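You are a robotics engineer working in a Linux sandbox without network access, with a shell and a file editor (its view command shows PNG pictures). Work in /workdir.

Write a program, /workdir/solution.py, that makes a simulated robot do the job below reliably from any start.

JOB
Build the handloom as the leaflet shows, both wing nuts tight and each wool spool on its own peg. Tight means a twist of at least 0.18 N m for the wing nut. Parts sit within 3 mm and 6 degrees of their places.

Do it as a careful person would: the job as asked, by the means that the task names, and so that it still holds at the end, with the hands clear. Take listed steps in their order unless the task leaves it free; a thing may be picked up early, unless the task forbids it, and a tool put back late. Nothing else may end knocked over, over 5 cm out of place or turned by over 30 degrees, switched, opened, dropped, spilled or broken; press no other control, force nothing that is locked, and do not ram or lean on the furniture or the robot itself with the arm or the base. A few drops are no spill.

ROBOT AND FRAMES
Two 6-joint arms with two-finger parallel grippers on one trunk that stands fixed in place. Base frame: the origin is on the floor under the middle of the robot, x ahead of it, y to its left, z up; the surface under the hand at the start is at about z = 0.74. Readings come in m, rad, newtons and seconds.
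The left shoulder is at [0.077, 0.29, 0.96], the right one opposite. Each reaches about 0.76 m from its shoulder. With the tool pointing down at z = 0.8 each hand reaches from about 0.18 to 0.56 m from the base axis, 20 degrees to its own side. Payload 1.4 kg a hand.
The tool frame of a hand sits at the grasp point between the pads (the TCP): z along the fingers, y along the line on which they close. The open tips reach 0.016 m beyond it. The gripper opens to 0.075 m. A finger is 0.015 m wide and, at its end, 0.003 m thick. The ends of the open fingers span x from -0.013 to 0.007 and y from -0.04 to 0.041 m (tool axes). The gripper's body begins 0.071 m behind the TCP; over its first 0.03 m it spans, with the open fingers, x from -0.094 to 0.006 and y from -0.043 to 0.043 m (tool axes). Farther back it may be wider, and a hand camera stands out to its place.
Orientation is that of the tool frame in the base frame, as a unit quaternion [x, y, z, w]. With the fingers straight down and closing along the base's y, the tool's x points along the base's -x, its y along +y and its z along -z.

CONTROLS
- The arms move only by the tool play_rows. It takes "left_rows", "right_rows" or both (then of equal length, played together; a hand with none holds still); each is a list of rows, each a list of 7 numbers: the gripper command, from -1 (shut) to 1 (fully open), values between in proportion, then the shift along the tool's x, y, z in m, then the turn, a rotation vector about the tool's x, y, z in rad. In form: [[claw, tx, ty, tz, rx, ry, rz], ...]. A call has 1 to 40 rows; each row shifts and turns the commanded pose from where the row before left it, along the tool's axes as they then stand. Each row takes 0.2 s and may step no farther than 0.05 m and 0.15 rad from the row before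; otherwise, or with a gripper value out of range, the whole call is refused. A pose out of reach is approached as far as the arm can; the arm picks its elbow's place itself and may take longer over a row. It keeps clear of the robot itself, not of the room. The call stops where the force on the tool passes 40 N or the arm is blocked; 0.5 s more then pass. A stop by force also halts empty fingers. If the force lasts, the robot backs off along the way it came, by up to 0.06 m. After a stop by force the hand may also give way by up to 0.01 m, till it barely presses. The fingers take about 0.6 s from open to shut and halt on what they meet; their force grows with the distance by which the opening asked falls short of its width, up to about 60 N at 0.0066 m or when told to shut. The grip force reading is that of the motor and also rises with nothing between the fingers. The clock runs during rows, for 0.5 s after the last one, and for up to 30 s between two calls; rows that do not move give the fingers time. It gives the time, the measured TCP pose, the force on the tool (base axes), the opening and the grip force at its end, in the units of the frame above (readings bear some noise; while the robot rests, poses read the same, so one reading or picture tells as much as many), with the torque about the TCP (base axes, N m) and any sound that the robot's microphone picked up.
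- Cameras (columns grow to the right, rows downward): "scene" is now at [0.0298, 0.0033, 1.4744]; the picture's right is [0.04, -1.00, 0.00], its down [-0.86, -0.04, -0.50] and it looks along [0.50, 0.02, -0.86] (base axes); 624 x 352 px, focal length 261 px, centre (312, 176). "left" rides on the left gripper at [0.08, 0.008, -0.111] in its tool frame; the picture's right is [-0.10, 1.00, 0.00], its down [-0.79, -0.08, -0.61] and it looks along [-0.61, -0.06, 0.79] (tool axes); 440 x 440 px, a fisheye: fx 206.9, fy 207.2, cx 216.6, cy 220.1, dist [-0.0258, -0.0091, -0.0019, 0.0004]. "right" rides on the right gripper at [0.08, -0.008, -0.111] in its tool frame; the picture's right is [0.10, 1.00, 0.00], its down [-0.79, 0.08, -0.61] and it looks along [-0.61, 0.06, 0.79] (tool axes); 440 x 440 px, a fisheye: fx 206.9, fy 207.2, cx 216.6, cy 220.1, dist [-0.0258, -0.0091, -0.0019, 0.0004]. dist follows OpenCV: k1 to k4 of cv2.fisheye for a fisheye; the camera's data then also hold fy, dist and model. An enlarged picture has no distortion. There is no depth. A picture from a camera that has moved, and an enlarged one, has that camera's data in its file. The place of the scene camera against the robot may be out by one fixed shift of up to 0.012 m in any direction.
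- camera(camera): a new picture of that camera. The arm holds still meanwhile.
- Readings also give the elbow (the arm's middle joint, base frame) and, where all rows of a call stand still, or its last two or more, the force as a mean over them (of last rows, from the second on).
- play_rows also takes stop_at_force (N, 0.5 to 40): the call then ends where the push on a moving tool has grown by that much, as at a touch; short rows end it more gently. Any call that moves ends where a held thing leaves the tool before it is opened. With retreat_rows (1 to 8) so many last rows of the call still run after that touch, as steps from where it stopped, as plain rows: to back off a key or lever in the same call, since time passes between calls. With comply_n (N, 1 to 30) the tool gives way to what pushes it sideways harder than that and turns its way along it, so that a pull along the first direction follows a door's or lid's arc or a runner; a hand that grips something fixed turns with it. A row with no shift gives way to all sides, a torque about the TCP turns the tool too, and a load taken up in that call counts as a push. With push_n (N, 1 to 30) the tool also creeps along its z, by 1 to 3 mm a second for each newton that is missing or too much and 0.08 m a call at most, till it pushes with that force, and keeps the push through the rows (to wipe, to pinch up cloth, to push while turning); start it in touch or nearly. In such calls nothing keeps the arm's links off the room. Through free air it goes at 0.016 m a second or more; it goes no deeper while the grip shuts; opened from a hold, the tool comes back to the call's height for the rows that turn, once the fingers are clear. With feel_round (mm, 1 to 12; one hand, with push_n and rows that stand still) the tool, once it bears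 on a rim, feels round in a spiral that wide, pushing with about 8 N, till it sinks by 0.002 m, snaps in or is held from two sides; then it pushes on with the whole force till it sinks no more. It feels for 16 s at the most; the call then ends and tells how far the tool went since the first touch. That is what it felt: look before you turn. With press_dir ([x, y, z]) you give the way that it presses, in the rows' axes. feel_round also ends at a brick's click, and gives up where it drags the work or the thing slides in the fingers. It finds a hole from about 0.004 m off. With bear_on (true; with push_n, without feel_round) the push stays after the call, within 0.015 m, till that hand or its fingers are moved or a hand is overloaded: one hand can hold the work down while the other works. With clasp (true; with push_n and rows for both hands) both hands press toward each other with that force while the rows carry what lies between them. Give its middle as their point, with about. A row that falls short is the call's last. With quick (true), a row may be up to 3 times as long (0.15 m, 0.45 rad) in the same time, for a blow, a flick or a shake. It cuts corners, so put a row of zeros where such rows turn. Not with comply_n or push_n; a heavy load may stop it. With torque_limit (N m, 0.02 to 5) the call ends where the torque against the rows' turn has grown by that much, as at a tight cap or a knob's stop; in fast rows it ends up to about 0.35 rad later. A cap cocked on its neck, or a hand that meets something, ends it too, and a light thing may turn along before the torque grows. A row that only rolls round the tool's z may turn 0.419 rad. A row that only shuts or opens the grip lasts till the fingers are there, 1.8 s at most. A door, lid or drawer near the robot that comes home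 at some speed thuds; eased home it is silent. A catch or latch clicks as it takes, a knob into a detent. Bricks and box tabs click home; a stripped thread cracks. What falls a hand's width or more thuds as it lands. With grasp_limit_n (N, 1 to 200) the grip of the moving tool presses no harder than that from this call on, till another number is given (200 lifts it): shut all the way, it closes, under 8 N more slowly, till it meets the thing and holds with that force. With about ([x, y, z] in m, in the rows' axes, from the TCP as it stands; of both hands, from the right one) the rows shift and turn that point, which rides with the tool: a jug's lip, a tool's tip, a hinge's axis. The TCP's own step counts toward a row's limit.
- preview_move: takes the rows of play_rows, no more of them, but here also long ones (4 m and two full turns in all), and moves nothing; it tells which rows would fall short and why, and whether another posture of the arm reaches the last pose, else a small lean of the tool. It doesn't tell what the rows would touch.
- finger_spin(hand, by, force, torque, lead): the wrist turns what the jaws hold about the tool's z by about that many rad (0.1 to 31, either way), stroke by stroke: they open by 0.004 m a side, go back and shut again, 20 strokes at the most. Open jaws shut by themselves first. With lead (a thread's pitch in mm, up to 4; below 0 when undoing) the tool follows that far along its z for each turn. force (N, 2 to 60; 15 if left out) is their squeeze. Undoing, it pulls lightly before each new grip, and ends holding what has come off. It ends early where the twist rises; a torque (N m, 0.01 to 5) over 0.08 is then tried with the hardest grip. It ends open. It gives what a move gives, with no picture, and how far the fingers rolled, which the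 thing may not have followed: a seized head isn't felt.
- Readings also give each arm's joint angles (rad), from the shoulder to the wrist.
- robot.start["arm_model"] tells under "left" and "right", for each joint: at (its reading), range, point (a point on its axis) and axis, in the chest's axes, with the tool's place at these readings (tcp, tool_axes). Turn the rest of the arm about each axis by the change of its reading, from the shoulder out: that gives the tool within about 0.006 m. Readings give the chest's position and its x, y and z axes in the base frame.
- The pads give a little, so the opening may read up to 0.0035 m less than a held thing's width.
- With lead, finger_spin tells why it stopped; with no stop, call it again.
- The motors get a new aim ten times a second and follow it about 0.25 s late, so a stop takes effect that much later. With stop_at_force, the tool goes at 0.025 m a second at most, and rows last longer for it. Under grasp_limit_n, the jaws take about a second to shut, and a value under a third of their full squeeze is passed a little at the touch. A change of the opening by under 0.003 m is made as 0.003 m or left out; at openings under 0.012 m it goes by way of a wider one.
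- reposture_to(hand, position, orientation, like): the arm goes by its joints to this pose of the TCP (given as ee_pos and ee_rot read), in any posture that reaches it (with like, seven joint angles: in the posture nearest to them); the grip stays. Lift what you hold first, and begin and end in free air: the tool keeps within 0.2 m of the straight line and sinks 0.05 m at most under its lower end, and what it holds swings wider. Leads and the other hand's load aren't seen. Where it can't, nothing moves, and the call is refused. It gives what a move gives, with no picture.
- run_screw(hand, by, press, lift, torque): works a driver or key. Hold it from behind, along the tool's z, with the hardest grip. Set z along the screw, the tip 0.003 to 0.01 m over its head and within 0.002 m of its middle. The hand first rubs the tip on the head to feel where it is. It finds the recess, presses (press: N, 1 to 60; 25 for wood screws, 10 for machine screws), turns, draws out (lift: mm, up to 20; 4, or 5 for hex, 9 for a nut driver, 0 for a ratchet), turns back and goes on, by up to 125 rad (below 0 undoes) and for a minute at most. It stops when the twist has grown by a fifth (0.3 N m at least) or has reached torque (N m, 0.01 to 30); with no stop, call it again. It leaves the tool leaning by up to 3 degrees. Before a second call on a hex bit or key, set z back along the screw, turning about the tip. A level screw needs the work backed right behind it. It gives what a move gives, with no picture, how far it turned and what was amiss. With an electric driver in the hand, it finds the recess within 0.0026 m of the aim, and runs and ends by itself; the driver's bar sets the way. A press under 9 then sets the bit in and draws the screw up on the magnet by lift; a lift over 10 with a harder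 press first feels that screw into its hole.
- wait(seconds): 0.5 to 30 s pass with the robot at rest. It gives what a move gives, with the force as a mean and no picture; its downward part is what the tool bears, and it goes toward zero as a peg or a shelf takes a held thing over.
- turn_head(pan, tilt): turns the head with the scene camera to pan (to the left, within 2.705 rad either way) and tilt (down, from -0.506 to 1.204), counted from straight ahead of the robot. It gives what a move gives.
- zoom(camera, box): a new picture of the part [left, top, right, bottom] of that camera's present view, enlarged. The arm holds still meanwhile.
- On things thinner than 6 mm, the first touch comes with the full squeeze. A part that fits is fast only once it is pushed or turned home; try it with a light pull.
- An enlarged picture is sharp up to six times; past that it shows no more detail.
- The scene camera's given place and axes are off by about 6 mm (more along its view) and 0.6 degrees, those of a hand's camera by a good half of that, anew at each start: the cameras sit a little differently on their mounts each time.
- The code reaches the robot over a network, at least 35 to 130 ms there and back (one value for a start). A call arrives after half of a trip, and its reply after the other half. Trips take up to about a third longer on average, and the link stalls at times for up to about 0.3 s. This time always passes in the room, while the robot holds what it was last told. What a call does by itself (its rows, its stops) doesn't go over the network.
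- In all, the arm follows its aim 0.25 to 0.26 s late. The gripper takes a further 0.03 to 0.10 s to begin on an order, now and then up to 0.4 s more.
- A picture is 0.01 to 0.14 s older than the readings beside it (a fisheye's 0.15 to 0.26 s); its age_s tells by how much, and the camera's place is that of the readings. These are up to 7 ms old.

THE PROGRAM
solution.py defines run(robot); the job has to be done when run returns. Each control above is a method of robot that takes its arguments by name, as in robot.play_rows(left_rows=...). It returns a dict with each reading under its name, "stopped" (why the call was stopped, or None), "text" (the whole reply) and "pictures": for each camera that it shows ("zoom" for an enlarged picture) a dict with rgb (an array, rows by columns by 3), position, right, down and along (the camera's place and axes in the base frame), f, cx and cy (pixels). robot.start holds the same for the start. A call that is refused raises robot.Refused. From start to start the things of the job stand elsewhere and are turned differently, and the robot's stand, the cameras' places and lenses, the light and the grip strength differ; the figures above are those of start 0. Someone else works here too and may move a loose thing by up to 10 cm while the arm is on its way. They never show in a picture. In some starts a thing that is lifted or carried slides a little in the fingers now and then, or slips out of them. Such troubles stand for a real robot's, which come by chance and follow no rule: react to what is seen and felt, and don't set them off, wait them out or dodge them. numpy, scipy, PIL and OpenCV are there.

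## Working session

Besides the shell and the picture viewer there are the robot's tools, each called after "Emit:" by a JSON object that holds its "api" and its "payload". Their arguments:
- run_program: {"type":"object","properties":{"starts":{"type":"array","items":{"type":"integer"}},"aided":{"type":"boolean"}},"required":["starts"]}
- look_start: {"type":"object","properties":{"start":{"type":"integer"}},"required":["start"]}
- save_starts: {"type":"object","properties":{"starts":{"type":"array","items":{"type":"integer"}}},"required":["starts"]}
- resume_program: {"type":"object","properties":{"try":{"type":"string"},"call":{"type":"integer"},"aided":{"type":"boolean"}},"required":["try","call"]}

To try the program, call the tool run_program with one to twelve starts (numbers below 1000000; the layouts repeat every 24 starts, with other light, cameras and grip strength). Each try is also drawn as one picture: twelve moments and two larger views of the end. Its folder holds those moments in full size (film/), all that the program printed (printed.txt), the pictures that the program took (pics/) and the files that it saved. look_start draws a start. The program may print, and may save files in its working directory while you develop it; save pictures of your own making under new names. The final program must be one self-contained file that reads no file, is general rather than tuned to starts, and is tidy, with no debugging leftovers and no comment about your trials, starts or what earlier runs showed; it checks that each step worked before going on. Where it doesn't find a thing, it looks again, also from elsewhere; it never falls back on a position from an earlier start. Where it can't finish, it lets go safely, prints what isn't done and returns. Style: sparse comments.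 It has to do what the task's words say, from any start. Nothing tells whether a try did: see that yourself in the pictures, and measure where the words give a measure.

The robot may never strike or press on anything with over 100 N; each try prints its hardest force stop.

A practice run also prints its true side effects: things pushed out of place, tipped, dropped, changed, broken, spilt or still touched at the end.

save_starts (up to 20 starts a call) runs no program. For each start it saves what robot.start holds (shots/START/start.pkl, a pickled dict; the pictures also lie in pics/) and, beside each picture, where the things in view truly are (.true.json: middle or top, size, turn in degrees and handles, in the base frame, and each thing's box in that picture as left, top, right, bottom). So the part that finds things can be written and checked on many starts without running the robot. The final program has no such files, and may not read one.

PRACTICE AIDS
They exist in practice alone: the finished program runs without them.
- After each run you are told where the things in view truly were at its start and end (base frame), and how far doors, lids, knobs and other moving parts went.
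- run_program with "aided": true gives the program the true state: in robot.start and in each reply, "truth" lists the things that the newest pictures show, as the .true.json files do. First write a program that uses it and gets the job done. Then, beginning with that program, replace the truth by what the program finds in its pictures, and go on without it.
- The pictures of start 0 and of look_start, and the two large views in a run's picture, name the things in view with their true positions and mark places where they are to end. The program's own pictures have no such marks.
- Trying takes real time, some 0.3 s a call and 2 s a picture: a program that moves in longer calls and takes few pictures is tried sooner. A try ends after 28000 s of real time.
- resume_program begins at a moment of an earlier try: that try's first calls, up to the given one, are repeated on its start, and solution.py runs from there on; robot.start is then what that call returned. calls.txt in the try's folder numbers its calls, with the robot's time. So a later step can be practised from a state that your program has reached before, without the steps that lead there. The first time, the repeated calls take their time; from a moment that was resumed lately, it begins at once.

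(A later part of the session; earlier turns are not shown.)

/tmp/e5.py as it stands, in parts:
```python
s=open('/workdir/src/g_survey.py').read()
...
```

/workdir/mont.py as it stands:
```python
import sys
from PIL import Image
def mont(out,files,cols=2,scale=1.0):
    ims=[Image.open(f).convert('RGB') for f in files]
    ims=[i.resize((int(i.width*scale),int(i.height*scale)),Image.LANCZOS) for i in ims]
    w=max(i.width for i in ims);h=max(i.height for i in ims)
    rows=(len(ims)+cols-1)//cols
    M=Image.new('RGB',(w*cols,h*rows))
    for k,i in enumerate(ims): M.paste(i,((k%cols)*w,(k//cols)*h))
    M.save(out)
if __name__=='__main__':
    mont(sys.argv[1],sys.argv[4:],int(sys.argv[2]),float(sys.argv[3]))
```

Emit:
{"api": "run_program", "payload": {"starts": [69,70,71,72,73,74,75,76,77,78,79,80]}}

```text
start 69: the program ran to its end; ended at 3071 s after 1254 calls; force stops 0; side effects: none; picture: runs/044_start69/film.png
truly, at the start (base frame, m): loom post middle [0.504, -0.19, 0.846], turned -90.0 degrees; forked bracket middle [0.525, 0.209, 0.756], turned -99.0 degrees; loom post middle [0.576, -0.19, 0.846], turned -90.0 degrees; forked bracket middle [0.533, 0.313, 0.756], turned 89.0 degrees; thick lower beam middle [0.578, 0.01, 0.765], turned -90.0 degrees; heddle rod middle [0.455, -0.309, 0.761], turned 0.0 degrees; dark top beam middle [0.508, 0.01, 0.762], turned -90.0 degrees; red wool spool middle [0.304, 0.295, 0.771], turned -144.0 degrees; blue wool spool middle [0.305, 0.202, 0.771], turned -107.0 degrees; cream wool spool middle [0.378, 0.238, 0.771], turned 87.0 degrees; orange wool spool middle [0.388, 0.356, 0.771], turned 95.0 degrees; wing nut middle [0.38, -0.403, 0.75], turned -119.0 degrees; wing nut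 middle [0.41, -0.198, 0.756], turned -150.0 degrees; loom base middle [0.38, 0.01, 0.774], turned -90.0 degrees; blue tray middle [0.455, 0.01, 0.753], turned -90.0 degrees
truly, at the end (base frame, m): loom post middle [0.451, -0.091, 0.851], turned -82.0 degrees; forked bracket middle [0.434, -0.093, 0.867], turned -82.0 degrees; loom post middle [0.423, 0.108, 0.851], turned -82.0 degrees; forked bracket middle [0.406, 0.105, 0.867], turned -82.0 degrees; thick lower beam middle [0.437, 0.008, 0.799], turned -82.0 degrees; heddle rod middle [0.402, 0.003, 0.87], turned 98.0 degrees; dark top beam middle [0.483, 0.065, 0.762], turned -82.0 degrees; red wool spool middle [0.305, 0.295, 0.771], turned -144.0 degrees; blue wool spool middle [0.306, 0.202, 0.771], turned -107.0 degrees; cream wool spool middle [0.379, 0.238, 0.771], turned 88.0 degrees; orange wool spool middle [0.389, 0.355, 0.771], turned 95.0 degrees; wing nut middle [0.38, -0.403, 0.75], turned -119.0 degrees; wing nut middle [0.411, -0.198, 0.756], turned -150.0 degrees
setback with the lower beam: the left arm fell short: stopped in row 6 (left hand): the held thing left the tool; the commanded pose is now the measured one
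setback with the top beam: the left arm fell short: stopped in row 11 (left hand): the held thing left the tool; the commanded pose is now the measured one
setback with the top beam: the top beam is not to be found
setback with the top beam: the top beam is not where it was
setback with the top beam: the top beam is not to be found
setback with the top beam: the top beam is not to be found
setback with the top beam: the top beam is not in its seat
setback with the top beam: the top beam is not to be found
setback with the top beam: the top beam is not to be found
setback with the top beam: the top beam is not in its seat
setback with the top beam: the top beam is not to be found
setback with the top beam: the top beam is not to be found
setback with the top beam: the top beam is not where it was
setback with the top beam: the top beam is not to be found
setback with the top beam: the top beam is not to be found
setback with the top beam: the top beam is not where it was
not done: top beam, left wing nut, right wing nut, red spool, blue spool, cream spool, orange spool

start 70: the program ran to its end; ended at 2380 s after 1499 calls; force stops 0; side effects: none; picture: runs/044_start70/film.png
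truly, at the start (base frame, m): loom post middle [0.454, -0.24, 0.846], turned -90.0 degrees; forked bracket middle [0.473, 0.176, 0.756], turned -180.0 degrees; loom post middle [0.526, -0.24, 0.846], turned -90.0 degrees; forked bracket middle [0.48, 0.264, 0.756], turned 75.0 degrees; thick lower beam middle [0.528, -0.04, 0.765], turned -90.0 degrees; heddle rod middle [0.405, -0.359, 0.761], turned 0.0 degrees; dark top beam middle [0.458, -0.04, 0.762], turned -90.0 degrees; red wool spool middle [0.211, 0.245, 0.765], turned -120.0 degrees; blue wool spool middle [0.208, -0.023, 0.765], turned 146.0 degrees; cream wool spool middle [0.278, 0.299, 0.771], turned -38.0 degrees; orange wool spool middle [0.409, 0.156, 0.771], turned 74.0 degrees; wing nut middle [0.413, -0.306, 0.756], turned 164.0 degrees; wing nut middle [0.287, -0.225, 0.756], turned 162.0 degrees; loom base middle [0.33, -0.04, 0.774], turned -90.0 degrees; blue tray middle [0.405, -0.04, 0.753], turned -90.0 degrees
truly, at the end (base frame, m): loom post middle [0.368, -0.14, 0.851], turned -92.0 degrees; forked bracket middle [0.351, -0.139, 0.867], turned -92.0 degrees; loom post middle [0.371, 0.06, 0.851], turned -92.0 degrees; forked bracket middle [0.354, 0.061, 0.867], turned -92.0 degrees; thick lower beam middle [0.37, -0.04, 0.799], turned -91.0 degrees; heddle rod middle [0.334, -0.038, 0.87], turned 89.0 degrees; dark top beam middle [0.37, -0.039, 0.93], turned -91.0 degrees; red wool spool middle [0.286, 0.061, 0.797], turned 164.0 degrees; blue wool spool middle [0.284, -0.005, 0.797], turned 86.0 degrees; cream wool spool middle [0.283, -0.072, 0.797], turned -164.0 degrees; orange wool spool middle [0.281, -0.138, 0.797], turned 84.0 degrees; wing nut middle [0.371, 0.06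, 0.948], turned 146.0 degrees; wing nut middle [0.368, -0.14, 0.948], turned 143.0 degrees
the left wing nut is tight; twist read: 0.42 N m
the right wing nut is tight; twist read: 0.41 N m
the loom is built

start 71: the program ran to its end; ended at 1930 s after 1242 calls; force stops 0; side effects: none; picture: runs/044_start71/film.png
truly, at the start (base frame, m): loom post middle [0.504, -0.34, 0.846], turned -90.0 degrees; forked bracket middle [0.586, 0.059, 0.756], turned -27.0 degrees; loom post middle [0.576, -0.34, 0.846], turned -90.0 degrees; forked bracket middle [0.497, 0.119, 0.756], turned 28.0 degrees; thick lower beam middle [0.578, -0.14, 0.765], turned -90.0 degrees; heddle rod middle [0.455, -0.459, 0.761], turned 0.0 degrees; dark top beam middle [0.508, -0.14, 0.762], turned -90.0 degrees; red wool spool middle [0.682, 0.117, 0.765], turned 104.0 degrees; blue wool spool middle [0.341, 0.186, 0.771], turned -173.0 degrees; cream wool spool middle [0.406, 0.205, 0.771], turned 88.0 degrees; orange wool spool middle [0.319, 0.12, 0.771], turned 134.0 degrees; wing nut middle [0.314, -0.337, 0.756], turned 79.0 degrees; wing nut middle [0.513, -0.392, 0.756], turned 43.0 degrees; loom base middle [0.38, -0.14, 0.774], turned -90.0 degrees; blue tray middle [0.455, -0.14, 0.753], turned -90.0 degrees
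truly, at the end (base frame, m): loom post middle [0.419, -0.24, 0.851], turned -93.0 degrees; forked bracket middle [0.402, -0.239, 0.867], turned -93.0 degrees; loom post middle [0.424, -0.04, 0.851], turned -92.0 degrees; forked bracket middle [0.406, -0.04, 0.867], turned -92.0 degrees; thick lower beam middle [0.421, -0.14, 0.799], turned -91.0 degrees; heddle rod middle [0.385, -0.14, 0.87], turned 89.0 degrees; dark top beam middle [0.422, -0.139, 0.93], turned -91.0 degrees; red wool spool middle [0.338, -0.039, 0.797], turned 76.0 degrees; blue wool spool middle [0.336, -0.104, 0.797], turned 123.0 degrees; cream wool spool middle [0.334, -0.171, 0.797], turned 55.0 degrees; orange wool spool middle [0.333, -0.236, 0.797], turned 90.0 degrees; wing nut middle [0.424, -0.04, 0.948], turned 57.0 degrees; wing nut middle [0.419, -0.24, 0.948], turned 110.0 degrees
the left wing nut is tight; twist read: 0.37 N m
the right wing nut is tight; twist read: 0.34 N m
the loom is built

start 72: the program ran to its end; ended at 2277 s after 1437 calls; force stops 0; side effects: none; picture: runs/044_start72/film.png
truly, at the start (base frame, m): loom post middle [0.454, -0.19, 0.846], turned -90.0 degrees; forked bracket middle [0.488, 0.185, 0.756], turned -136.0 degrees; loom post middle [0.526, -0.19, 0.846], turned -90.0 degrees; forked bracket middle [0.446, 0.342, 0.756], turned 96.0 degrees; thick lower beam middle [0.528, 0.01, 0.765], turned -90.0 degrees; heddle rod middle [0.405, -0.309, 0.761], turned 0.0 degrees; dark top beam middle [0.458, 0.01, 0.762], turned -90.0 degrees; red wool spool middle [0.417, 0.285, 0.771], turned -95.0 degrees; blue wool spool middle [0.287, 0.35, 0.771], turned 112.0 degrees; cream wool spool middle [0.527,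 0.345, 0.771], turned -81.0 degrees; orange wool spool middle [0.316, 0.278, 0.771], turned 155.0 degrees; wing nut middle [0.269, -0.184, 0.756], turned 97.0 degrees; wing nut middle [0.337, -0.199, 0.756], turned -147.0 degrees; loom base middle [0.33, 0.01, 0.774], turned -90.0 degrees; blue tray middle [0.405, 0.01, 0.753], turned -90.0 degrees; loom leaflet middle [0.71, 0.019, 0.873], turned -91.0 degrees
truly, at the end (base frame, m): loom post middle [0.371, -0.076, 0.851], turned -95.0 degrees; forked bracket middle [0.354, -0.074, 0.867], turned -95.0 degrees; loom post middle [0.385, 0.123, 0.851], turned -5.0 degrees; forked bracket middle [0.368, 0.125, 0.867], turned -95.0 degrees; thick lower beam middle [0.378, 0.023, 0.799], turned -94.0 degrees; heddle rod middle [0.342, 0.027, 0.87], turned 86.0 degrees; dark top beam middle [0.379, 0.023, 0.93], turned -94.0 degrees; red wool spool middle [0.299, 0.129, 0.797], turned -78.0 degrees; blue wool spool middle [0.294, 0.062, 0.797], turned 97.0 degrees; cream wool spool middle [0.29, -0.004, 0.797], turned -143.0 degrees; orange wool spool middle [0.285, -0.069, 0.797], turned 31.0 degrees; wing nut middle [0.371, -0.076, 0.948], turned 155.0 degrees; wing nut middle [0.385, 0.123, 0.948], turned -95.0 degrees
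the left wing nut is tight; twist read: 0.35 N m
setback with the right wing nut: the nut does not go on
the right wing nut is tight; twist read: 0.40 N m
the loom is built

start 73: the program ran to its end; ended at 2382 s after 1577 calls; force stops 0; side effects: none; picture: runs/044_start73/film.png
truly, at the start (base frame, m): loom post middle [0.554, -0.29, 0.846], turned -90.0 degrees; forked bracket middle [0.589, 0.097, 0.756], turned -88.0 degrees; loom post middle [0.626, -0.29, 0.846], turned -90.0 degrees; forked bracket middle [0.584, 0.197, 0.756], turned 89.0 degrees; thick lower beam middle [0.628, -0.09, 0.765], turned -90.0 degrees; heddle rod middle [0.505, -0.409, 0.761], turned 0.0 degrees; dark top beam middle [0.558, -0.09, 0.762], turned -90.0 degrees; red wool spool middle [0.454, 0.093, 0.771], turned -155.0 degrees; blue wool spool middle [0.359, 0.108, 0.771], turned 104.0 degrees; cream wool spool middle [0.354, 0.222, 0.771], turned -59.0 degrees; orange wool spool middle [0.497, 0.256, 0.771], turned 134.0 degrees; wing nut middle [0.503, -0.32, 0.756], turned -28.0 degrees; wing nut middle [0.482, -0.51, 0.75], turned 68.0 degrees; loom base middle [0.43, -0.09, 0.774], turned -90.0 degrees; blue tray middle [0.505, -0.09, 0.753], turned -90.0 degrees
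truly, at the end (base frame, m): loom post middle [0.47, 0.009, 0.851], turned -91.0 degrees; forked bracket middle [0.453, -0.19, 0.867], turned -91.0 degrees; loom post middle [0.47, -0.19, 0.851], turned -91.0 degrees; forked bracket middle [0.453, 0.01, 0.867], turned -91.0 degrees; thick lower beam middle [0.47, -0.09, 0.799], turned -90.0 degrees; heddle rod middle [0.434, -0.091, 0.87], turned 90.0 degrees; dark top beam middle [0.471, -0.09, 0.93], turned -90.0 degrees; red wool spool middle [0.385, 0.009, 0.797], turned -64.0 degrees; blue wool spool middle [0.384, -0.058, 0.797], turned 63.0 degrees; cream wool spool middle [0.385, -0.123, 0.797], turned -108.0 degrees; orange wool spool middle [0.384, -0.19, 0.797], turned 83.0 degrees; wing nut middle [0.47, 0.009, 0.948], turned -30.0 degrees; wing nut middle [0.47, -0.19, 0.948], turned 117.0 degrees
setback with the left bracket: something has been moved
the left wing nut is tight; twist read: 0.35 N m
setback with the right wing nut: the nut is not where it was
the right wing nut is tight; twist read: 0.33 N m
the loom is built

start 74: the program ran to its end; ended at 2166 s after 1378 calls; force stops 0; side effects: none; picture: runs/044_start74/film.png
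truly, at the start (base frame, m): loom post middle [0.504, -0.24, 0.846], turned -90.0 degrees; forked bracket middle [0.357, 0.291, 0.756], turned -88.0 degrees; loom post middle [0.576, -0.24, 0.846], turned -90.0 degrees; forked bracket middle [0.586, 0.277, 0.756], turned 84.0 degrees; thick lower beam middle [0.578, -0.04, 0.765], turned -90.0 degrees; heddle rod middle [0.455, -0.359, 0.761], turned 0.0 degrees; dark top beam middle [0.508, -0.04, 0.762], turned -90.0 degrees; red wool spool middle [0.559, 0.171, 0.771], turned -108.0 degrees; blue wool spool middle [0.369, 0.204, 0.771], turned 172.0 degrees; cream wool spool middle [0.453, 0.184, 0.771], turned -150.0 degrees; orange wool spool middle [0.259, 0.166, 0.765], turned 146.0 degrees; wing nut middle [0.308, -0.284, 0.756], turned -46.0 degrees; loom base middle [0.38, -0.04, 0.774], turned -90.0 degrees; blue tray middle [0.455, -0.04, 0.753], turned -90.0 degrees
truly, at the end (base frame, m): loom post middle [0.421, -0.139, 0.851], turned -98.0 degrees; forked bracket middle [0.404, -0.137, 0.867], turned -98.0 degrees; loom post middle [0.446, 0.06, 0.851], turned -99.0 degrees; forked bracket middle [0.429, 0.062, 0.867], turned -99.0 degrees; thick lower beam middle [0.433, -0.039, 0.799], turned -97.0 degrees; heddle rod middle [0.398, -0.035, 0.87], turned 83.0 degrees; dark top beam middle [0.433, -0.038, 0.93], turned -97.0 degrees; red wool spool middle [0.361, 0.069, 0.797], turned -80.0 degrees; blue wool spool middle [0.352, 0.004, 0.797], turned -31.0 degrees; cream wool spool middle [0.343, -0.062, 0.797], turned -17.0 degrees; orange wool spool middle [0.336, -0.127, 0.797], turned -120.0 degrees; wing nut middle [0.421, -0.139, 0.948], turned 44.0 degrees; wing nut middle [0.446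, 0.06, 0.948], turned 127.0 degrees
the left wing nut is tight; twist read: 0.39 N m
the right wing nut is tight; twist read: 0.47 N m
the loom is built

start 75: the program ran to its end; ended at 2704 s after 1794 calls; force stops 0; side effects: none; picture: runs/044_start75/film.png
truly, at the start (base frame, m): loom post middle [0.568, -0.154, 0.846], turned -90.0 degrees; forked bracket middle [0.55, 0.239, 0.756], turned -2.0 degrees; loom post middle [0.64, -0.154, 0.846], turned -90.0 degrees; forked bracket middle [0.64, 0.307, 0.756], turned -126.0 degrees; thick lower beam middle [0.642, 0.046, 0.765], turned -90.0 degrees; heddle rod middle [0.519, -0.273, 0.761], turned 0.0 degrees; dark top beam middle [0.572, 0.046, 0.762], turned -90.0 degrees; red wool spool middle [0.313, 0.097, 0.765], turned 169.0 degrees; blue wool spool middle [0.314, 0.33, 0.765], turned 27.0 degrees; cream wool spool middle [0.445, 0.329, 0.771], turned -63.0 degrees; orange wool spool middle [0.429, 0.264, 0.771], turned -33.0 degrees; wing nut middle [0.324, -0.123, 0.75], turned 71.0 degrees; wing nut middle [0.559, -0.225, 0.756], turned 159.0 degrees; loom base middle [0.444, 0.046, 0.774], turned -90.0 degrees; blue tray middle [0.519, 0.046, 0.753], turned -90.0 degrees
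truly, at the end (base frame, m): loom post middle [0.485, 0.145, 0.851], turned -90.0 degrees; forked bracket middle [0.468, 0.145, 0.867], turned -90.0 degrees; loom post middle [0.485, -0.053, 0.851], turned -91.0 degrees; forked bracket middle [0.468, -0.053, 0.867], turned -91.0 degrees; thick lower beam middle [0.485, 0.046, 0.799], turned -90.0 degrees; heddle rod middle [0.449, 0.046, 0.87], turned 90.0 degrees; dark top beam middle [0.486, 0.046, 0.93], turned -90.0 degrees; red wool spool middle [0.399, 0.144, 0.797], turned 124.0 degrees; blue wool spool middle [0.4, 0.079, 0.797], turned 74.0 degrees; cream wool spool middle [0.4, 0.013, 0.797], turned -11.0 degrees; orange wool spool middle [0.399, -0.053, 0.797], turned -18.0 degrees; wing nut middle [0.485, -0.053, 0.948], turned 61.0 degrees; wing nut middle [0.485, 0.145, 0.948], turned 150.0 degrees
setback with the left post: the post does not go on
setback with the right post: the post does not go on
setback with the lower beam: the lower beam is not where it was
the left wing nut is tight; twist read: 0.39 N m
the right wing nut is tight; twist read: 0.35 N m
the loom is built

start 76: the program ran to its end; ended at 2170 s after 1346 calls; force stops 0; side effects: none; picture: runs/044_start76/film.png
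truly, at the start (base frame, m): loom post middle [0.504, -0.24, 0.846], turned -90.0 degrees; forked bracket middle [0.558, 0.16, 0.756], turned -90.0 degrees; loom post middle [0.576, -0.24, 0.846], turned -90.0 degrees; forked bracket middle [0.59, 0.229, 0.756], turned 119.0 degrees; thick lower beam middle [0.578, -0.04, 0.765], turned -90.0 degrees; heddle rod middle [0.455, -0.359, 0.761], turned 0.0 degrees; dark top beam middle [0.508, -0.04, 0.762], turned -90.0 degrees; red wool spool middle [0.363, 0.167, 0.771], turned 63.0 degrees; blue wool spool middle [0.519, 0.303, 0.771], turned -34.0 degrees; cream wool spool middle [0.378, 0.271, 0.771], turned -5.0 degrees; orange wool spool middle [0.479, 0.174, 0.771], turned 9.0 degrees; wing nut middle [0.384, -0.248, 0.756], turned 33.0 degrees; wing nut middle [0.512, -0.287, 0.756], turned 154.0 degrees; loom base middle [0.38, -0.04, 0.774], turned -90.0 degrees; blue tray middle [0.455, -0.04, 0.753], turned -90.0 degrees
truly, at the end (base frame, m): loom post middle [0.419, -0.14, 0.851], turned -92.0 degrees; forked bracket middle [0.402, -0.139, 0.867], turned -92.0 degrees; loom post middle [0.42, 0.06, 0.851], turned -92.0 degrees; forked bracket middle [0.403, 0.061, 0.867], turned -92.0 degrees; thick lower beam middle [0.42, -0.04, 0.799], turned -90.0 degrees; heddle rod middle [0.384, -0.039, 0.87], turned 90.0 degrees; dark top beam middle [0.421, -0.039, 0.93], turned -90.0 degrees; red wool spool middle [0.335, 0.06, 0.797], turned 63.0 degrees; blue wool spool middle [0.334, -0.006, 0.797], turned 68.0 degrees; cream wool spool middle [0.333, -0.072, 0.797], turned 140.0 degrees; orange wool spool middle [0.333, -0.139, 0.797], turned 11.0 degrees; wing nut middle [0.419, -0.14, 0.948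], turned 127.0 degrees; wing nut middle [0.42, 0.06, 0.948], turned 179.0 degrees
the left wing nut is tight; twist read: 0.35 N m
the right wing nut is tight; twist read: 0.39 N m
the loom is built

start 77: the program ran to its end; ended at 2182 s after 1410 calls; force stops 0; side effects: none; picture: runs/044_start77/film.png
truly, at the start (base frame, m): loom post middle [0.504, -0.19, 0.846], turned -90.0 degrees; forked bracket middle [0.507, 0.215, 0.756], turned 175.0 degrees; loom post middle [0.576, -0.19, 0.846], turned -90.0 degrees; forked bracket middle [0.367, 0.334, 0.756], turned -170.0 degrees; thick lower beam middle [0.578, 0.01, 0.765], turned -90.0 degrees; heddle rod middle [0.455, -0.309, 0.761], turned 0.0 degrees; dark top beam middle [0.508, 0.01, 0.762], turned -90.0 degrees; red wool spool middle [0.381, 0.231, 0.771], turned -159.0 degrees; blue wool spool middle [0.261, 0.204, 0.765], turned -117.0 degrees; cream wool spool middle [0.311, 0.306, 0.771], turned 180.0 degrees; orange wool spool middle [0.261, -0.05, 0.765], turned 113.0 degrees; wing nut middle [0.344, -0.176, 0.756], turned -170.0 degrees; wing nut middle [0.25, -0.176, 0.75], turned 81.0 degrees; loom base middle [0.38, 0.01, 0.774], turned -90.0 degrees; blue tray middle [0.455, 0.01, 0.753], turned -90.0 degrees
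truly, at the end (base frame, m): loom post middle [0.422, -0.089, 0.851], turned -98.0 degrees; forked bracket middle [0.405, -0.086, 0.867], turned -98.0 degrees; loom post middle [0.446, 0.11, 0.851], turned -8.0 degrees; forked bracket middle [0.429, 0.111, 0.867], turned -98.0 degrees; thick lower beam middle [0.434, 0.01, 0.799], turned -97.0 degrees; heddle rod middle [0.399, 0.014, 0.87], turned 83.0 degrees; dark top beam middle [0.435, 0.011, 0.93], turned -97.0 degrees; red wool spool middle [0.361, 0.12, 0.797], turned -151.0 degrees; blue wool spool middle [0.352, 0.054, 0.797], turned 82.0 degrees; cream wool spool middle [0.344, -0.012, 0.797], turned 41.0 degrees; orange wool spool middle [0.337, -0.077, 0.797], turned 42.0 degrees; wing nut middle [0.446, 0.109, 0.948], turned 161.0 degrees; wing nut middle [0.422, -0.089, 0.948], turned 40.0 degrees
the left wing nut is tight; twist read: 0.35 N m
the right wing nut is tight; twist read: 0.34 N m
the loom is built

start 78: the program ran to its end; ended at 2012 s after 1270 calls; force stops 0; side effects: none; picture: runs/044_start78/film.png
truly, at the start (base frame, m): loom post middle [0.504, -0.34, 0.846], turned -90.0 degrees; forked bracket middle [0.537, 0.047, 0.756], turned 77.0 degrees; loom post middle [0.576, -0.34, 0.846], turned -90.0 degrees; forked bracket middle [0.504, 0.19, 0.756], turned -173.0 degrees; thick lower beam middle [0.578, -0.14, 0.765], turned -90.0 degrees; heddle rod middle [0.455, -0.459, 0.761], turned 0.0 degrees; dark top beam middle [0.508, -0.14, 0.762], turned -90.0 degrees; red wool spool middle [0.429, 0.193, 0.771], turned 25.0 degrees; blue wool spool middle [0.404, 0.05, 0.771], turned 157.0 degrees; cream wool spool middle [0.371, 0.117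, 0.771], turned -176.0 degrees; orange wool spool middle [0.53, 0.113, 0.771], turned 81.0 degrees; wing nut middle [0.341, -0.592, 0.75], turned -123.0 degrees; wing nut middle [0.45, -0.413, 0.756], turned 127.0 degrees; loom base middle [0.38, -0.14, 0.774], turned -90.0 degrees; blue tray middle [0.455, -0.14, 0.753], turned -90.0 degrees; brass weight of 500 g middle [0.55, 0.65, 0.779], turned 90.0 degrees
truly, at the end (base frame, m): loom post middle [0.417, -0.24, 0.851], turned -93.0 degrees; forked bracket middle [0.4, -0.24, 0.867], turned -93.0 degrees; loom post middle [0.421, -0.04, 0.851], turned -91.0 degrees; forked bracket middle [0.404, -0.04, 0.867], turned -91.0 degrees; thick lower beam middle [0.419, -0.14, 0.799], turned -91.0 degrees; heddle rod middle [0.383, -0.14, 0.87], turned 89.0 degrees; dark top beam middle [0.42, -0.139, 0.93], turned -91.0 degrees; red wool spool middle [0.334, -0.04, 0.797], turned 172.0 degrees; blue wool spool middle [0.334, -0.105, 0.797], turned -177.0 degrees; cream wool spool middle [0.332, -0.173, 0.797], turned -138.0 degrees; orange wool spool middle [0.332, -0.238, 0.797], turned 136.0 degrees; wing nut middle [0.421, -0.04, 0.948], turned -31.0 degrees; wing nut middle [0.417, -0.24, 0.948], turned 109.0 degrees
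setback with the lower beam: the lower beam is not where it was
the left wing nut is tight; twist read: 0.36 N m
the right wing nut is tight; twist read: 0.36 N m
setback with the cream spool: the cream spool is not where it was
the loom is built

start 79: the program ran to its end; ended at 2072 s after 1281 calls; force stops 0; side effects: none; picture: runs/044_start79/film.png
truly, at the start (base frame, m): loom post middle [0.504, -0.29, 0.846], turned -90.0 degrees; forked bracket middle [0.468, 0.109, 0.756], turned 73.0 degrees; loom post middle [0.576, -0.29, 0.846], turned -90.0 degrees; forked bracket middle [0.513, 0.233, 0.756], turned -144.0 degrees; thick lower beam middle [0.578, -0.09, 0.765], turned -90.0 degrees; heddle rod middle [0.455, -0.409, 0.761], turned 0.0 degrees; dark top beam middle [0.508, -0.09, 0.762], turned -90.0 degrees; red wool spool middle [0.442, 0.235, 0.771], turned -175.0 degrees; blue wool spool middle [0.306, 0.2, 0.771], turned 131.0 degrees; cream wool spool middle [0.383, 0.187, 0.771], turned 100.0 degrees; orange wool spool middle [0.323, 0.131, 0.771], turned 47.0 degrees; wing nut middle [0.304, -0.329, 0.756], turned 104.0 degrees; wing nut middle [0.539, -0.361, 0.756], turned -54.0 degrees; loom base middle [0.38, -0.09, 0.774], turned -90.0 degrees; blue tray middle [0.455, -0.09, 0.753], turned -90.0 degrees; brass weight of 500 g middle [0.55, 0.7, 0.779], turned 90.0 degrees
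truly, at the end (base frame, m): loom post middle [0.418, -0.189, 0.851], turned -92.0 degrees; forked bracket middle [0.401, -0.188, 0.867], turned -92.0 degrees; loom post middle [0.421, 0.01, 0.851], turned -91.0 degrees; forked bracket middle [0.403, 0.01, 0.867], turned -91.0 degrees; thick lower beam middle [0.42, -0.089, 0.799], turned -91.0 degrees; heddle rod middle [0.384, -0.089, 0.87], turned 89.0 degrees; dark top beam middle [0.42, -0.09, 0.93], turned -91.0 degrees; red wool spool middle [0.334, 0.01, 0.797], turned -27.0 degrees; blue wool spool middle [0.334, -0.056, 0.797], turned -79.0 degrees; cream wool spool middle [0.333, -0.122, 0.797], turned -105.0 degrees; orange wool spool middle [0.333, -0.188, 0.797], turned 108.0 degrees; wing nut middle [0.418, -0.189, 0.948], turned -154.0 degrees; wing nut middle [0.421, 0.01, 0.948], turned -34.0 degrees
the left wing nut is tight; twist read: 0.43 N m
setback with the right wing nut: the right arm fell short: out of reach
the right wing nut is tight; twist read: 0.34 N m
the loom is built

start 80: the program ran to its end; ended at 2125 s after 1359 calls; force stops 0; side effects: none; picture: runs/044_start80/film.png
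truly, at the start (base frame, m): loom post middle [0.504, -0.19, 0.846], turned -90.0 degrees; forked bracket middle [0.538, 0.188, 0.756], turned -15.0 degrees; loom post middle [0.576, -0.19, 0.846], turned -90.0 degrees; forked bracket middle [0.555, 0.302, 0.756], turned -45.0 degrees; thick lower beam middle [0.562, 0.003, 0.765], turned -91.0 degrees; heddle rod middle [0.455, -0.309, 0.761], turned 0.0 degrees; dark top beam middle [0.508, 0.01, 0.762], turned -90.0 degrees; red wool spool middle [0.474, 0.257, 0.771], turned -113.0 degrees; blue wool spool middle [0.671, 0.329, 0.765], turned 142.0 degrees; cream wool spool middle [0.309, 0.35, 0.771], turned -59.0 degrees; orange wool spool middle [0.379, 0.247, 0.771], turned -131.0 degrees; wing nut middle [0.339, -0.229, 0.756], turned 155.0 degrees; wing nut middle [0.468, -0.244, 0.756], turned 153.0 degrees; loom base middle [0.38, 0.01, 0.774], turned -90.0 degrees; blue tray middle [0.455, 0.01, 0.753], turned -90.0 degrees
truly, at the end (base frame, m): loom post middle [0.42, -0.09, 0.851], turned -92.0 degrees; forked bracket middle [0.403, 0.11, 0.867], turned -90.0 degrees; loom post middle [0.42, 0.11, 0.851], turned -90.0 degrees; forked bracket middle [0.403, -0.09, 0.867], turned -92.0 degrees; thick lower beam middle [0.42, 0.01, 0.799], turned -90.0 degrees; heddle rod middle [0.384, 0.009, 0.87], turned 90.0 degrees; dark top beam middle [0.42, 0.011, 0.93], turned -90.0 degrees; red wool spool middle [0.334, 0.109, 0.797], turned 33.0 degrees; blue wool spool middle [0.334, 0.043, 0.797], turned 174.0 degrees; cream wool spool middle [0.334, -0.023, 0.797], turned 158.0 degrees; orange wool spool middle [0.334, -0.089, 0.797], turned 42.0 degrees; wing nut middle [0.42, 0.11, 0.948],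 turned 164.0 degrees; wing nut middle [0.42, -0.09, 0.948], turned 129.0 degrees
the left wing nut is tight; twist read: 0.37 N m
the right wing nut is tight; twist read: 0.35 N m
the loom is built
```

```bash
cd /workdir && ls runs/044_start69 runs/044_start69/film && ls runs/044_start69/pics | wc -l && grep -n "held thing left" runs/044_start69/calls.txt | cut -c1-200; tail -3 runs/044_start69/calls.txt | cut -c1-200
```

```text
runs/044_start69:
calls.txt
film
film.png
pics
printed.txt
solution.py

runs/044_start69/film:
00_0s.png
01_107s.png
02_285s.png
03_596s.png
04_958s.png
05_1337s.png
06_1687s.png
07_2211s.png
08_2434s.png
09_2568s.png
10_2828s.png
11_3071s.png
1532
1252 3061.7 s zoom
1253 3070.2 s play_rows
1254 3071.0 s reposture_to
```

View /workdir/runs/044_start69/film.png

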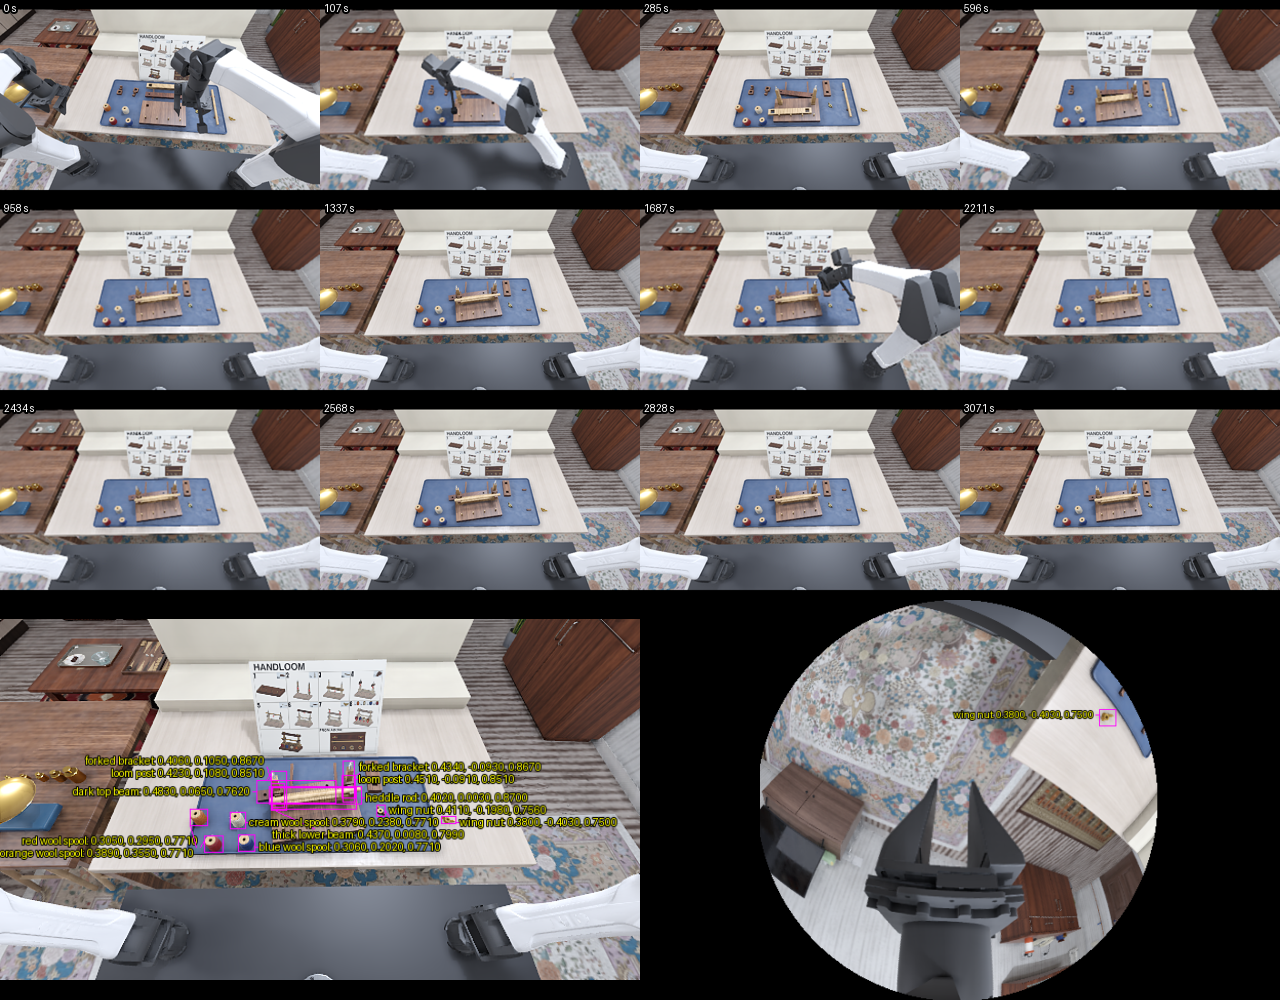

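```bash
cd /workdir && cp solution.py old/release_2.py; cat src/f_parts.py; ls runs/044_start69/pics | sed -n '1,4p;$p'; grep -nE "reposture|turn_head" runs/044_start69/calls.txt | awk '{printf "%s(%s) ", $1, $2}' | cut -c1-1500
```

```text
# ---------------------------------------------------------------- stances, grasps and places of the parts

LEANS = np.arange(-20, 66, 7.5)
STEEP = LEANS[LEANS < 45]  # at greater leans the camera sees a long part end on
WOOL = {"red": (0.60, 0.19, 0.21), "blue": (0.16, 0.27, 0.57), "cream": (0.33, 0.34, 0.33),
        "orange": (0.53, 0.31, 0.16)}
# Places on the tray's racks: x, y, z and heading.
RACKS = {"post": [(49, -200, 7, 0), (121, -200, 7, 0)], "lower beam": [(123, 0, 13.7, 0)],
         "top beam": [(53, 0, 13.7, 0)], "rod": [(0, -319.5, 21, 90)]}
PITCH, NUT_SEAT, SLACK = 1.25 * MM, 191.8 * MM, 2.7 * MM
CREEP = 1.3  # mm allowed for the loose rod's creeping to the left while the first nut is turned


def grip(point, yaw, lean):
    """The tool's pose with its pads at a point (mm), headed and leaned by so many degrees."""
    return pose(np.array(point) * MM, yaw=yaw * DEG) @ turned(EY, -lean * DEG) @ DOWN @ pose(-PAD)


def deep(z, lean):
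    """The pads' height at which leaning fingertips reach as far down as upright ones with the pads at z."""
    return z + 2.4 * abs(np.sin(2 * lean * DEG))


class Stance:
    """A way to lie: rolled about the part's z, then tipped over. One that is tipped only a little falls upright."""

    def __init__(self, shape, roll, tip, full=360, step=15):
        R = rot(EX * tip * DEG) @ rot(EZ * roll * DEG)
        self.T = pose(-np.r_[(R @ shape.middle)[:2], (shape.corners @ R[2]).min()], R)
        self.headings = turned(EZ, np.arange(0, full, step) * DEG) @ self.T
        self.upright, self.falls = tip < 50, 0 < tip < 50
        self.fall = inv(self.T) @ Stance(shape, roll, 0).T if self.falls else np.eye(4)


class Kind:
    """A sort of part: its symmetry about z, its stances, its grasps, and pinches for when it has fallen over."""

    def __init__(self, name, count, order, stances, grasps, pinches=(), tipping=0):
        self.name, self.count, self.shape, self.racks = name, count, SHAPES[name], RACKS.get(name, [])
        self.grasps = self.table([(grip(point, yaw, lean), width, cost) for point, yaw, lean, width, cost in grasps])
        thin = self.grasps.only(self.grasps.width < 1.5 * THIN)
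        self.families = [self.grasps] + [self.grasps.askew(tip * DEG, 0) for tip in (6, 12, 18, 24)]
        if len(thin.T):
            self.families += [thin.askew(tip * DEG, twist * DEG) for tip in (0, 12) for twist in (20, 35, 50)]
        on_edge = turned(EY, ("beam" in name) * np.pi / 2, self.shape.middle)
        rows = [(on_edge @ grip(point, yaw, lean) @ pose(-back * MM * EZ), width, back)
                for point, yaw, width in pinches for lean in span(175, 5) for back in (0, 1.5, 3, 4.5, 6)]
        self.rescue = self.table(rows) if rows else None
        self.same = yaws(order)
        if name == "rod":
            self.same = (turned(EY, span(45, 15) * DEG)[:, None] @ self.same).reshape(-1, 4, 4)
        if name == "spool" or "beam" in name:
            self.same = np.vstack([self.same, turned(EY, np.pi, self.shape.middle) @ self.same])
        self.stances = [Stance(self.shape, *stance) for stance in stances]
        sides = [roll for roll, tip, *_ in stances if tip == 90 and roll % 90 == 0]
        self.lays = self.stances[:1] + [Stance(self.shape, roll, tip) for tip in (tipping, 90) for roll in sides]

    def table(self, rows):
        T, width, cost = (np.array(column) for column in zip(*rows))
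        return Grasps(self.shape, T, width * MM, cost)


BEAM_STANCES = [(0, 0, 180, 3), (-90, 90, 180, 3)]
KINDS = {kind.name: kind for kind in (
    Kind("post", 2, 4, [(-90, 90, 360, 4), (0, 0, 90, 15), (-90, 101, 360, 4), (-90, 79, 360, 4)],
         [((0, 0, 150), 0, a, 15.7, abs(a - 25) / 100) for a in np.arange(-20, 81, 10)],
         [((0, 0, 150), 0, 15.7), ((0, 0, 120), 0, 15.7), ((0, 0, 85), 0, 21)]),
    Kind("lower beam", 1, 2, BEAM_STANCES, [((0, -118, 14), 90, a, 34, (a - 45) / 10) for a in (48, 50, 52)]
         + [((0, y, deep(9, a)), 90, a, 34, (y / 90) ** 2) for y in range(-90, 91, 30) for a in STEEP],
         [((0, y, 18), 90, 21.7) for y in (-50, 0, 50)], 47),
    Kind("top beam", 1, 2, BEAM_STANCES,
         [((0, y, deep(z, a)), 90, a, 34, (y / 90) ** 2 + (z > 6))
          for y in range(-75, 76, 25) for z in (6, 8.5) for a in STEEP],
         [((0, y, 15), 90, 15.8) for y in (-50, 0, 50)], 47),
    Kind("rod", 1, 2, [(0, 0, 180, 1.5)], [((0, y, deep(z, a)), 90, a, 14, (y / 70) ** 2 + max(a, 0) / 40 + (z > 0))
                                           for y in range(-60, 61, 20) for z in (-1, 2.5) for a in STEEP]),
    Kind("spool", 4, 24, [(0, 0, 1, 1), (-90, 90, 180, 10), (0, 62)],
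         [((0, 0, z), 0, a, 37, abs(z - 30) / 40) for z in (28, 36) for a in LEANS], [((0, 0, 28), 0, 37)], 12),
    Kind("bracket", 2, 1, [(0, 0), (0, 90), (180, 90), (-90, 90), (-90, 172.4)],
         [((0, 0, deep(8, a)), yaw, a, 32, 0) for yaw in (0, 180) for a in LEANS]
         + [((-46.5, 0, deep(z, a)), yaw, a, 16, z / 10) for z in (10, 13) for yaw in (0, 180) for a in LEANS]
         + [((-17, 0, deep(9, a)), yaw, a, 66, 1) for yaw in (90, -90) for a in LEANS]
         + [((-46.6, 0, deep(15, a)), yaw, a, 6.7, 3) for yaw in (90, -90) for a in LEANS],
         [((0, 0, 8), yaw, 32) for yaw in (0, 180)] + [((-46.5, 0, 10), yaw, 16) for yaw in (0, 180)]
         + [((-17, 0, 9), yaw, 66) for yaw in (90, -90)], 35),
    Kind("nut", 2, 2, [(0, 0, 180, 18), (0, 127), (0, 90), (-18, 90), (18, 90)],
         [((0, 0, deep(7.8, a)), 0, a, 17, 0) for a in LEANS] + [((0, 0, 13.5), 90, a, 41, 1) for a in LEANS]
         + [((x, 0, 16), 0, a, 3.6, 2.5) for x in (-16, 16) for a in LEANS],
         [((0, 0, 14), yaw, 40) for yaw in (90, 72, 108)], 30))}


class Part(Node):
    def __init__(self, kind, T):
        super().__init__(kind.name, T, kind.shape)
        self.kind, self.slot, self.colour = kind, None, None
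        self.refusals, self.alarms, self.doubted, self.tight = 0, 0, False, False
        self.idle_twists = {"left": [0.08], "right": [0.08]}

    def corners(self):
        return apply(self.T, self.shape.corners)

    def middle(self):
        return apply(self.T, self.shape.middle)

    def fallen(self):
        return self.kind.rescue is not None and tilt_of(self.T) > 45 * DEG

    def leeway(self):
        """How freely a loose part may be moved to fit a picture."""
        return spread(2, 1.5, 3, 3) if tilt_of(self.T) > DEG and self.kind.name != "rod" else spread(2, 0.1, 0.1, 3)


class Slot:
    """A part's place on the base, the heights above it at which it threads on, and the points that must line up."""

    def __init__(self, name, kind, place, gates, keys=((0, 0, 0),)):
        self.name, self.kind, self.part = name, KINDS[kind], None
        self.begun, self.setbacks, self.shifts = False, 0, 0
        turns = yaws(24) if kind == "nut" else self.kind.same
        self.seats = pose(np.array(place) * MM) @ turns[turns[:, 2, 2] > 0]
        self.gates, self.keys = np.array(gates) * MM, np.array(keys) * MM
        self.top = self.gates[0, 0] + 0.018

    def suits(self, part):
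        return part.kind is self.kind and part.slot is None and part.name in (self.kind.name, self.name)

    def done(self):
        if self.part is None or self.part.doubted:
            return False
        if self.kind.name == "rod":
            return abs(self.part.local - self.seats[0])[1, 3] < min((1.4 + 0.4 * self.shifts) * MM, SLACK)
        return self.part.tight or self.kind.name != "nut"


def leaflet_steps():
    sides = (("right", -100), ("left", 100))
    ends = ((0, -100, 0), (0, 100, 0))
    corners = ((-8, -8, 0), (8, 8, 0))
    return ([Slot(side + " post", "post", (40, y, 6.5), [(19.5, 0.9)], corners) for side, y in sides[::-1]]
            + [Slot("lower beam", "lower beam", (40, 0, 41.3), [(163, 2.5), (134, 2), (70, 1.1)], ends)]
            + [Slot(side + " bracket", "bracket", (40, y, 111), [(93.5, 2), (64, 0.9)], corners) for side, y in sides]
            + [Slot("heddle rod", "rod", (4.3, -CREEP, 124.4), [(13, 1.1)], ends)]
            + [Slot("top beam", "top beam", (40, 0, 175.6), [(29, 1.1)], ends)]
            + [Slot(side + " wing nut", "nut", (40, y, 200), [(4.5, 0.7)]) for side, y in sides[::-1]]
            + [Slot(colour + " spool", "spool", (-46.1, y, 25.7), [(30, 1.1)]) for colour, y in zip(WOOL, PEGS[::-1])])
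000_left.json
000_left.png
000_right.json
000_right.png
997_zoom.png
1:1(1.3) 2:2(3.4) 3:3(4.5) 33:33(51.2) 44:44(70.1) 159:159(229.0) 187:187(284.9) 473:473(668.5) 559:559(759.7) 566:566(777.6) 600:600(828.2) 619:619(903.7) 624:624(917.4) 629:629(929.4) 634:634(941.2) 639:639(958.6) 644:644(984.1) 649:649(994.5) 654:654(1005.2) 659:659(1023.9) 664:664(1047.2) 677:677(1094.3) 696:696(1166.0) 701:701(1179.8) 706:706(1191.7) 711:711(1203.5) 716:716(1220.6) 721:721(1246.6) 726:726(1257.0) 731:731(1267.6) 736:736(1286.0) 741:741(1309.7) 760:760(1383.0) 765:765(1396.7) 770:770(1408.8) 775:775(1420.6) 780:780(1438.6) 785:785(1464.9) 790:790(1475.4) 795:795(1485.8) 800:800(1504.2) 805:805(1527.7) 818:818(1574.2) 837:837(1642.8) 842:842(1657.0) 847:847(1669.1) 852:852(1680.8) 857:857(1699.6) 862:862(1727.0) 867:867(1737.6) 872:872(1748.1) 877:877(1766.9) 882:882(1792.0) 901:901(1867.4) 906:906(1881.2) 911:911(1893.1) 916:916(1904.8) 921:921(1922.1) 926:926(1941.1) 931:931(1951.6) 936:936(1961.9) 941:941(1981.6) 946:946(2006.8) 959:959(2054.0) 978:978(2130.5) 983:983(2144.3) 988:988(2156.4) 993:993(2168.4) 998:998(2185.8) 1003:1003(2211.5) 1008:1008(2222.0) 1013:1013(2232.4) 1018:1018(2250.8) 1023:1023(2275.3) 1042:1042(2353.2) 1047:1047(2367.1) 1052:1052(2379.2) 1057:1057(2390.9) 1062:1062(2409.4) 1067:1067(2434.6) 1072:1072(2445.0) 1077:1077(2455.2) 1082:1082(2473.3) 1087:1087(2497.9) 1100:1100(2544.8) 1113:1113(2568.3) 1132:1132(2645.5) 1137:1137(2659.3) 1142:1142(2671.5) 1147:1147(2683.2) 1152:1152(2702.0) 1157:1157(2731.1) 1162:1162(2741.6) 1167:1
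```

```bash
cd /workdir && sed -n '585,668p' runs/044_start69/calls.txt | awk '{printf "%s:%s ", $1, $4}'; echo; cd runs/044_start69/pics; ls | grep png | sort -n | awk -F_ '$1>=700 && $1<=830' | tr '\n' ' '; echo; ls | grep png | sort -n | tail -3; python3 - <<'EOF'
import json,glob
for f in sorted(glob.glob('*_scene.json'),key=lambda s:int(s.split('_')[0])): print(f.split('_')[0],end=' ')
EOF
```

```text
585:play_rows 586:camera 587:zoom 588:play_rows 589:camera 590:zoom 591:play_rows 592:play_rows 593:camera 594:zoom 595:zoom 596:play_rows 597:play_rows 598:play_rows 599:play_rows 600:reposture_to 601:camera 602:zoom 603:zoom 604:zoom 605:zoom 606:zoom 607:zoom 608:camera 609:zoom 610:zoom 611:zoom 612:zoom 613:zoom 614:zoom 615:play_rows 616:camera 617:zoom 618:play_rows 619:reposture_to 620:play_rows 621:camera 622:zoom 623:play_rows 624:reposture_to 625:play_rows 626:camera 627:zoom 628:play_rows 629:reposture_to 630:play_rows 631:camera 632:zoom 633:play_rows 634:reposture_to 635:play_rows 636:camera 637:zoom 638:play_rows 639:reposture_to 640:play_rows 641:camera 642:zoom 643:play_rows 644:reposture_to 645:play_rows 646:camera 647:zoom 648:play_rows 649:reposture_to 650:play_rows 651:camera 652:zoom 653:play_rows 654:reposture_to 655:play_rows 656:camera 657:zoom 658:play_rows 659:reposture_to 660:play_rows 661:camera 662:zoom 663:play_rows 664:reposture_to 665:camera 666:zoom 667:zoom 668:zoom 
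702_right.png 703_zoom.png 707_left.png 708_zoom.png 711_scene.png 712_zoom.png 713_zoom.png 714_zoom.png 715_zoom.png 716_zoom.png 717_zoom.png 719_left.png 720_zoom.png 721_zoom.png 724_scene.png 725_zoom.png 726_zoom.png 727_zoom.png 728_zoom.png 729_zoom.png 730_zoom.png 731_scene.png 732_zoom.png 733_zoom.png 734_zoom.png 735_zoom.png 736_zoom.png 737_zoom.png 739_right.png 740_zoom.png 744_left.png 745_zoom.png 750_right.png 751_zoom.png 755_left.png 756_zoom.png 760_right.png 761_zoom.png 765_left.png 766_zoom.png 771_right.png 772_zoom.png 776_left.png 777_zoom.png 781_right.png 782_zoom.png 786_left.png 787_zoom.png 790_scene.png 791_zoom.png 792_zoom.png 793_zoom.png 794_zoom.png 795_zoom.png 796_zoom.png 797_scene.png 798_zoom.png 799_zoom.png 800_zoom.png 801_zoom.png 802_zoom.png 803_zoom.png 805_right.png 806_zoom.png 810_left.png 811_zoom.png 815_right.png 816_zoom.png 821_left.png 822_zoom.png 826_right.png 827_zoom.png 
1307_left.png
1308_zoom.png
1309_zoom.png
000 004 214 609 644 651 711 724 731 790 797 856 869 876 935 942 1000 1013 1020 1078 1085 1143 1156 1169 1176 1234 1241 1299 
```

```bash
cd /workdir/runs/044_start69/pics; ls | grep png | sort -n | awk -F_ '$1>=655 && $1<=712' | tr '\n' ' '; cd /workdir; P=runs/044_start69/pics; python3 mont.py /tmp/m.png 4 1 $P/65[23]_zoom.png $(ls $P/*_zoom.png | awk -F/ '{split($4,a,"_"); if (a[1]>=739 && a[1]<=788) print}') && python3 -c "
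from PIL import Image; print(Image.open('/tmp/m.png').size)"
```

```text
655_zoom.png 656_zoom.png 657_zoom.png 659_right.png 660_zoom.png 665_left.png 666_zoom.png 670_right.png 671_zoom.png 675_left.png 676_zoom.png 680_right.png 681_zoom.png 686_left.png 687_zoom.png 691_right.png 692_zoom.png 696_left.png 697_zoom.png 702_right.png 703_zoom.png 707_left.png 708_zoom.png 711_scene.png 712_zoom.png (2496, 1320)
```

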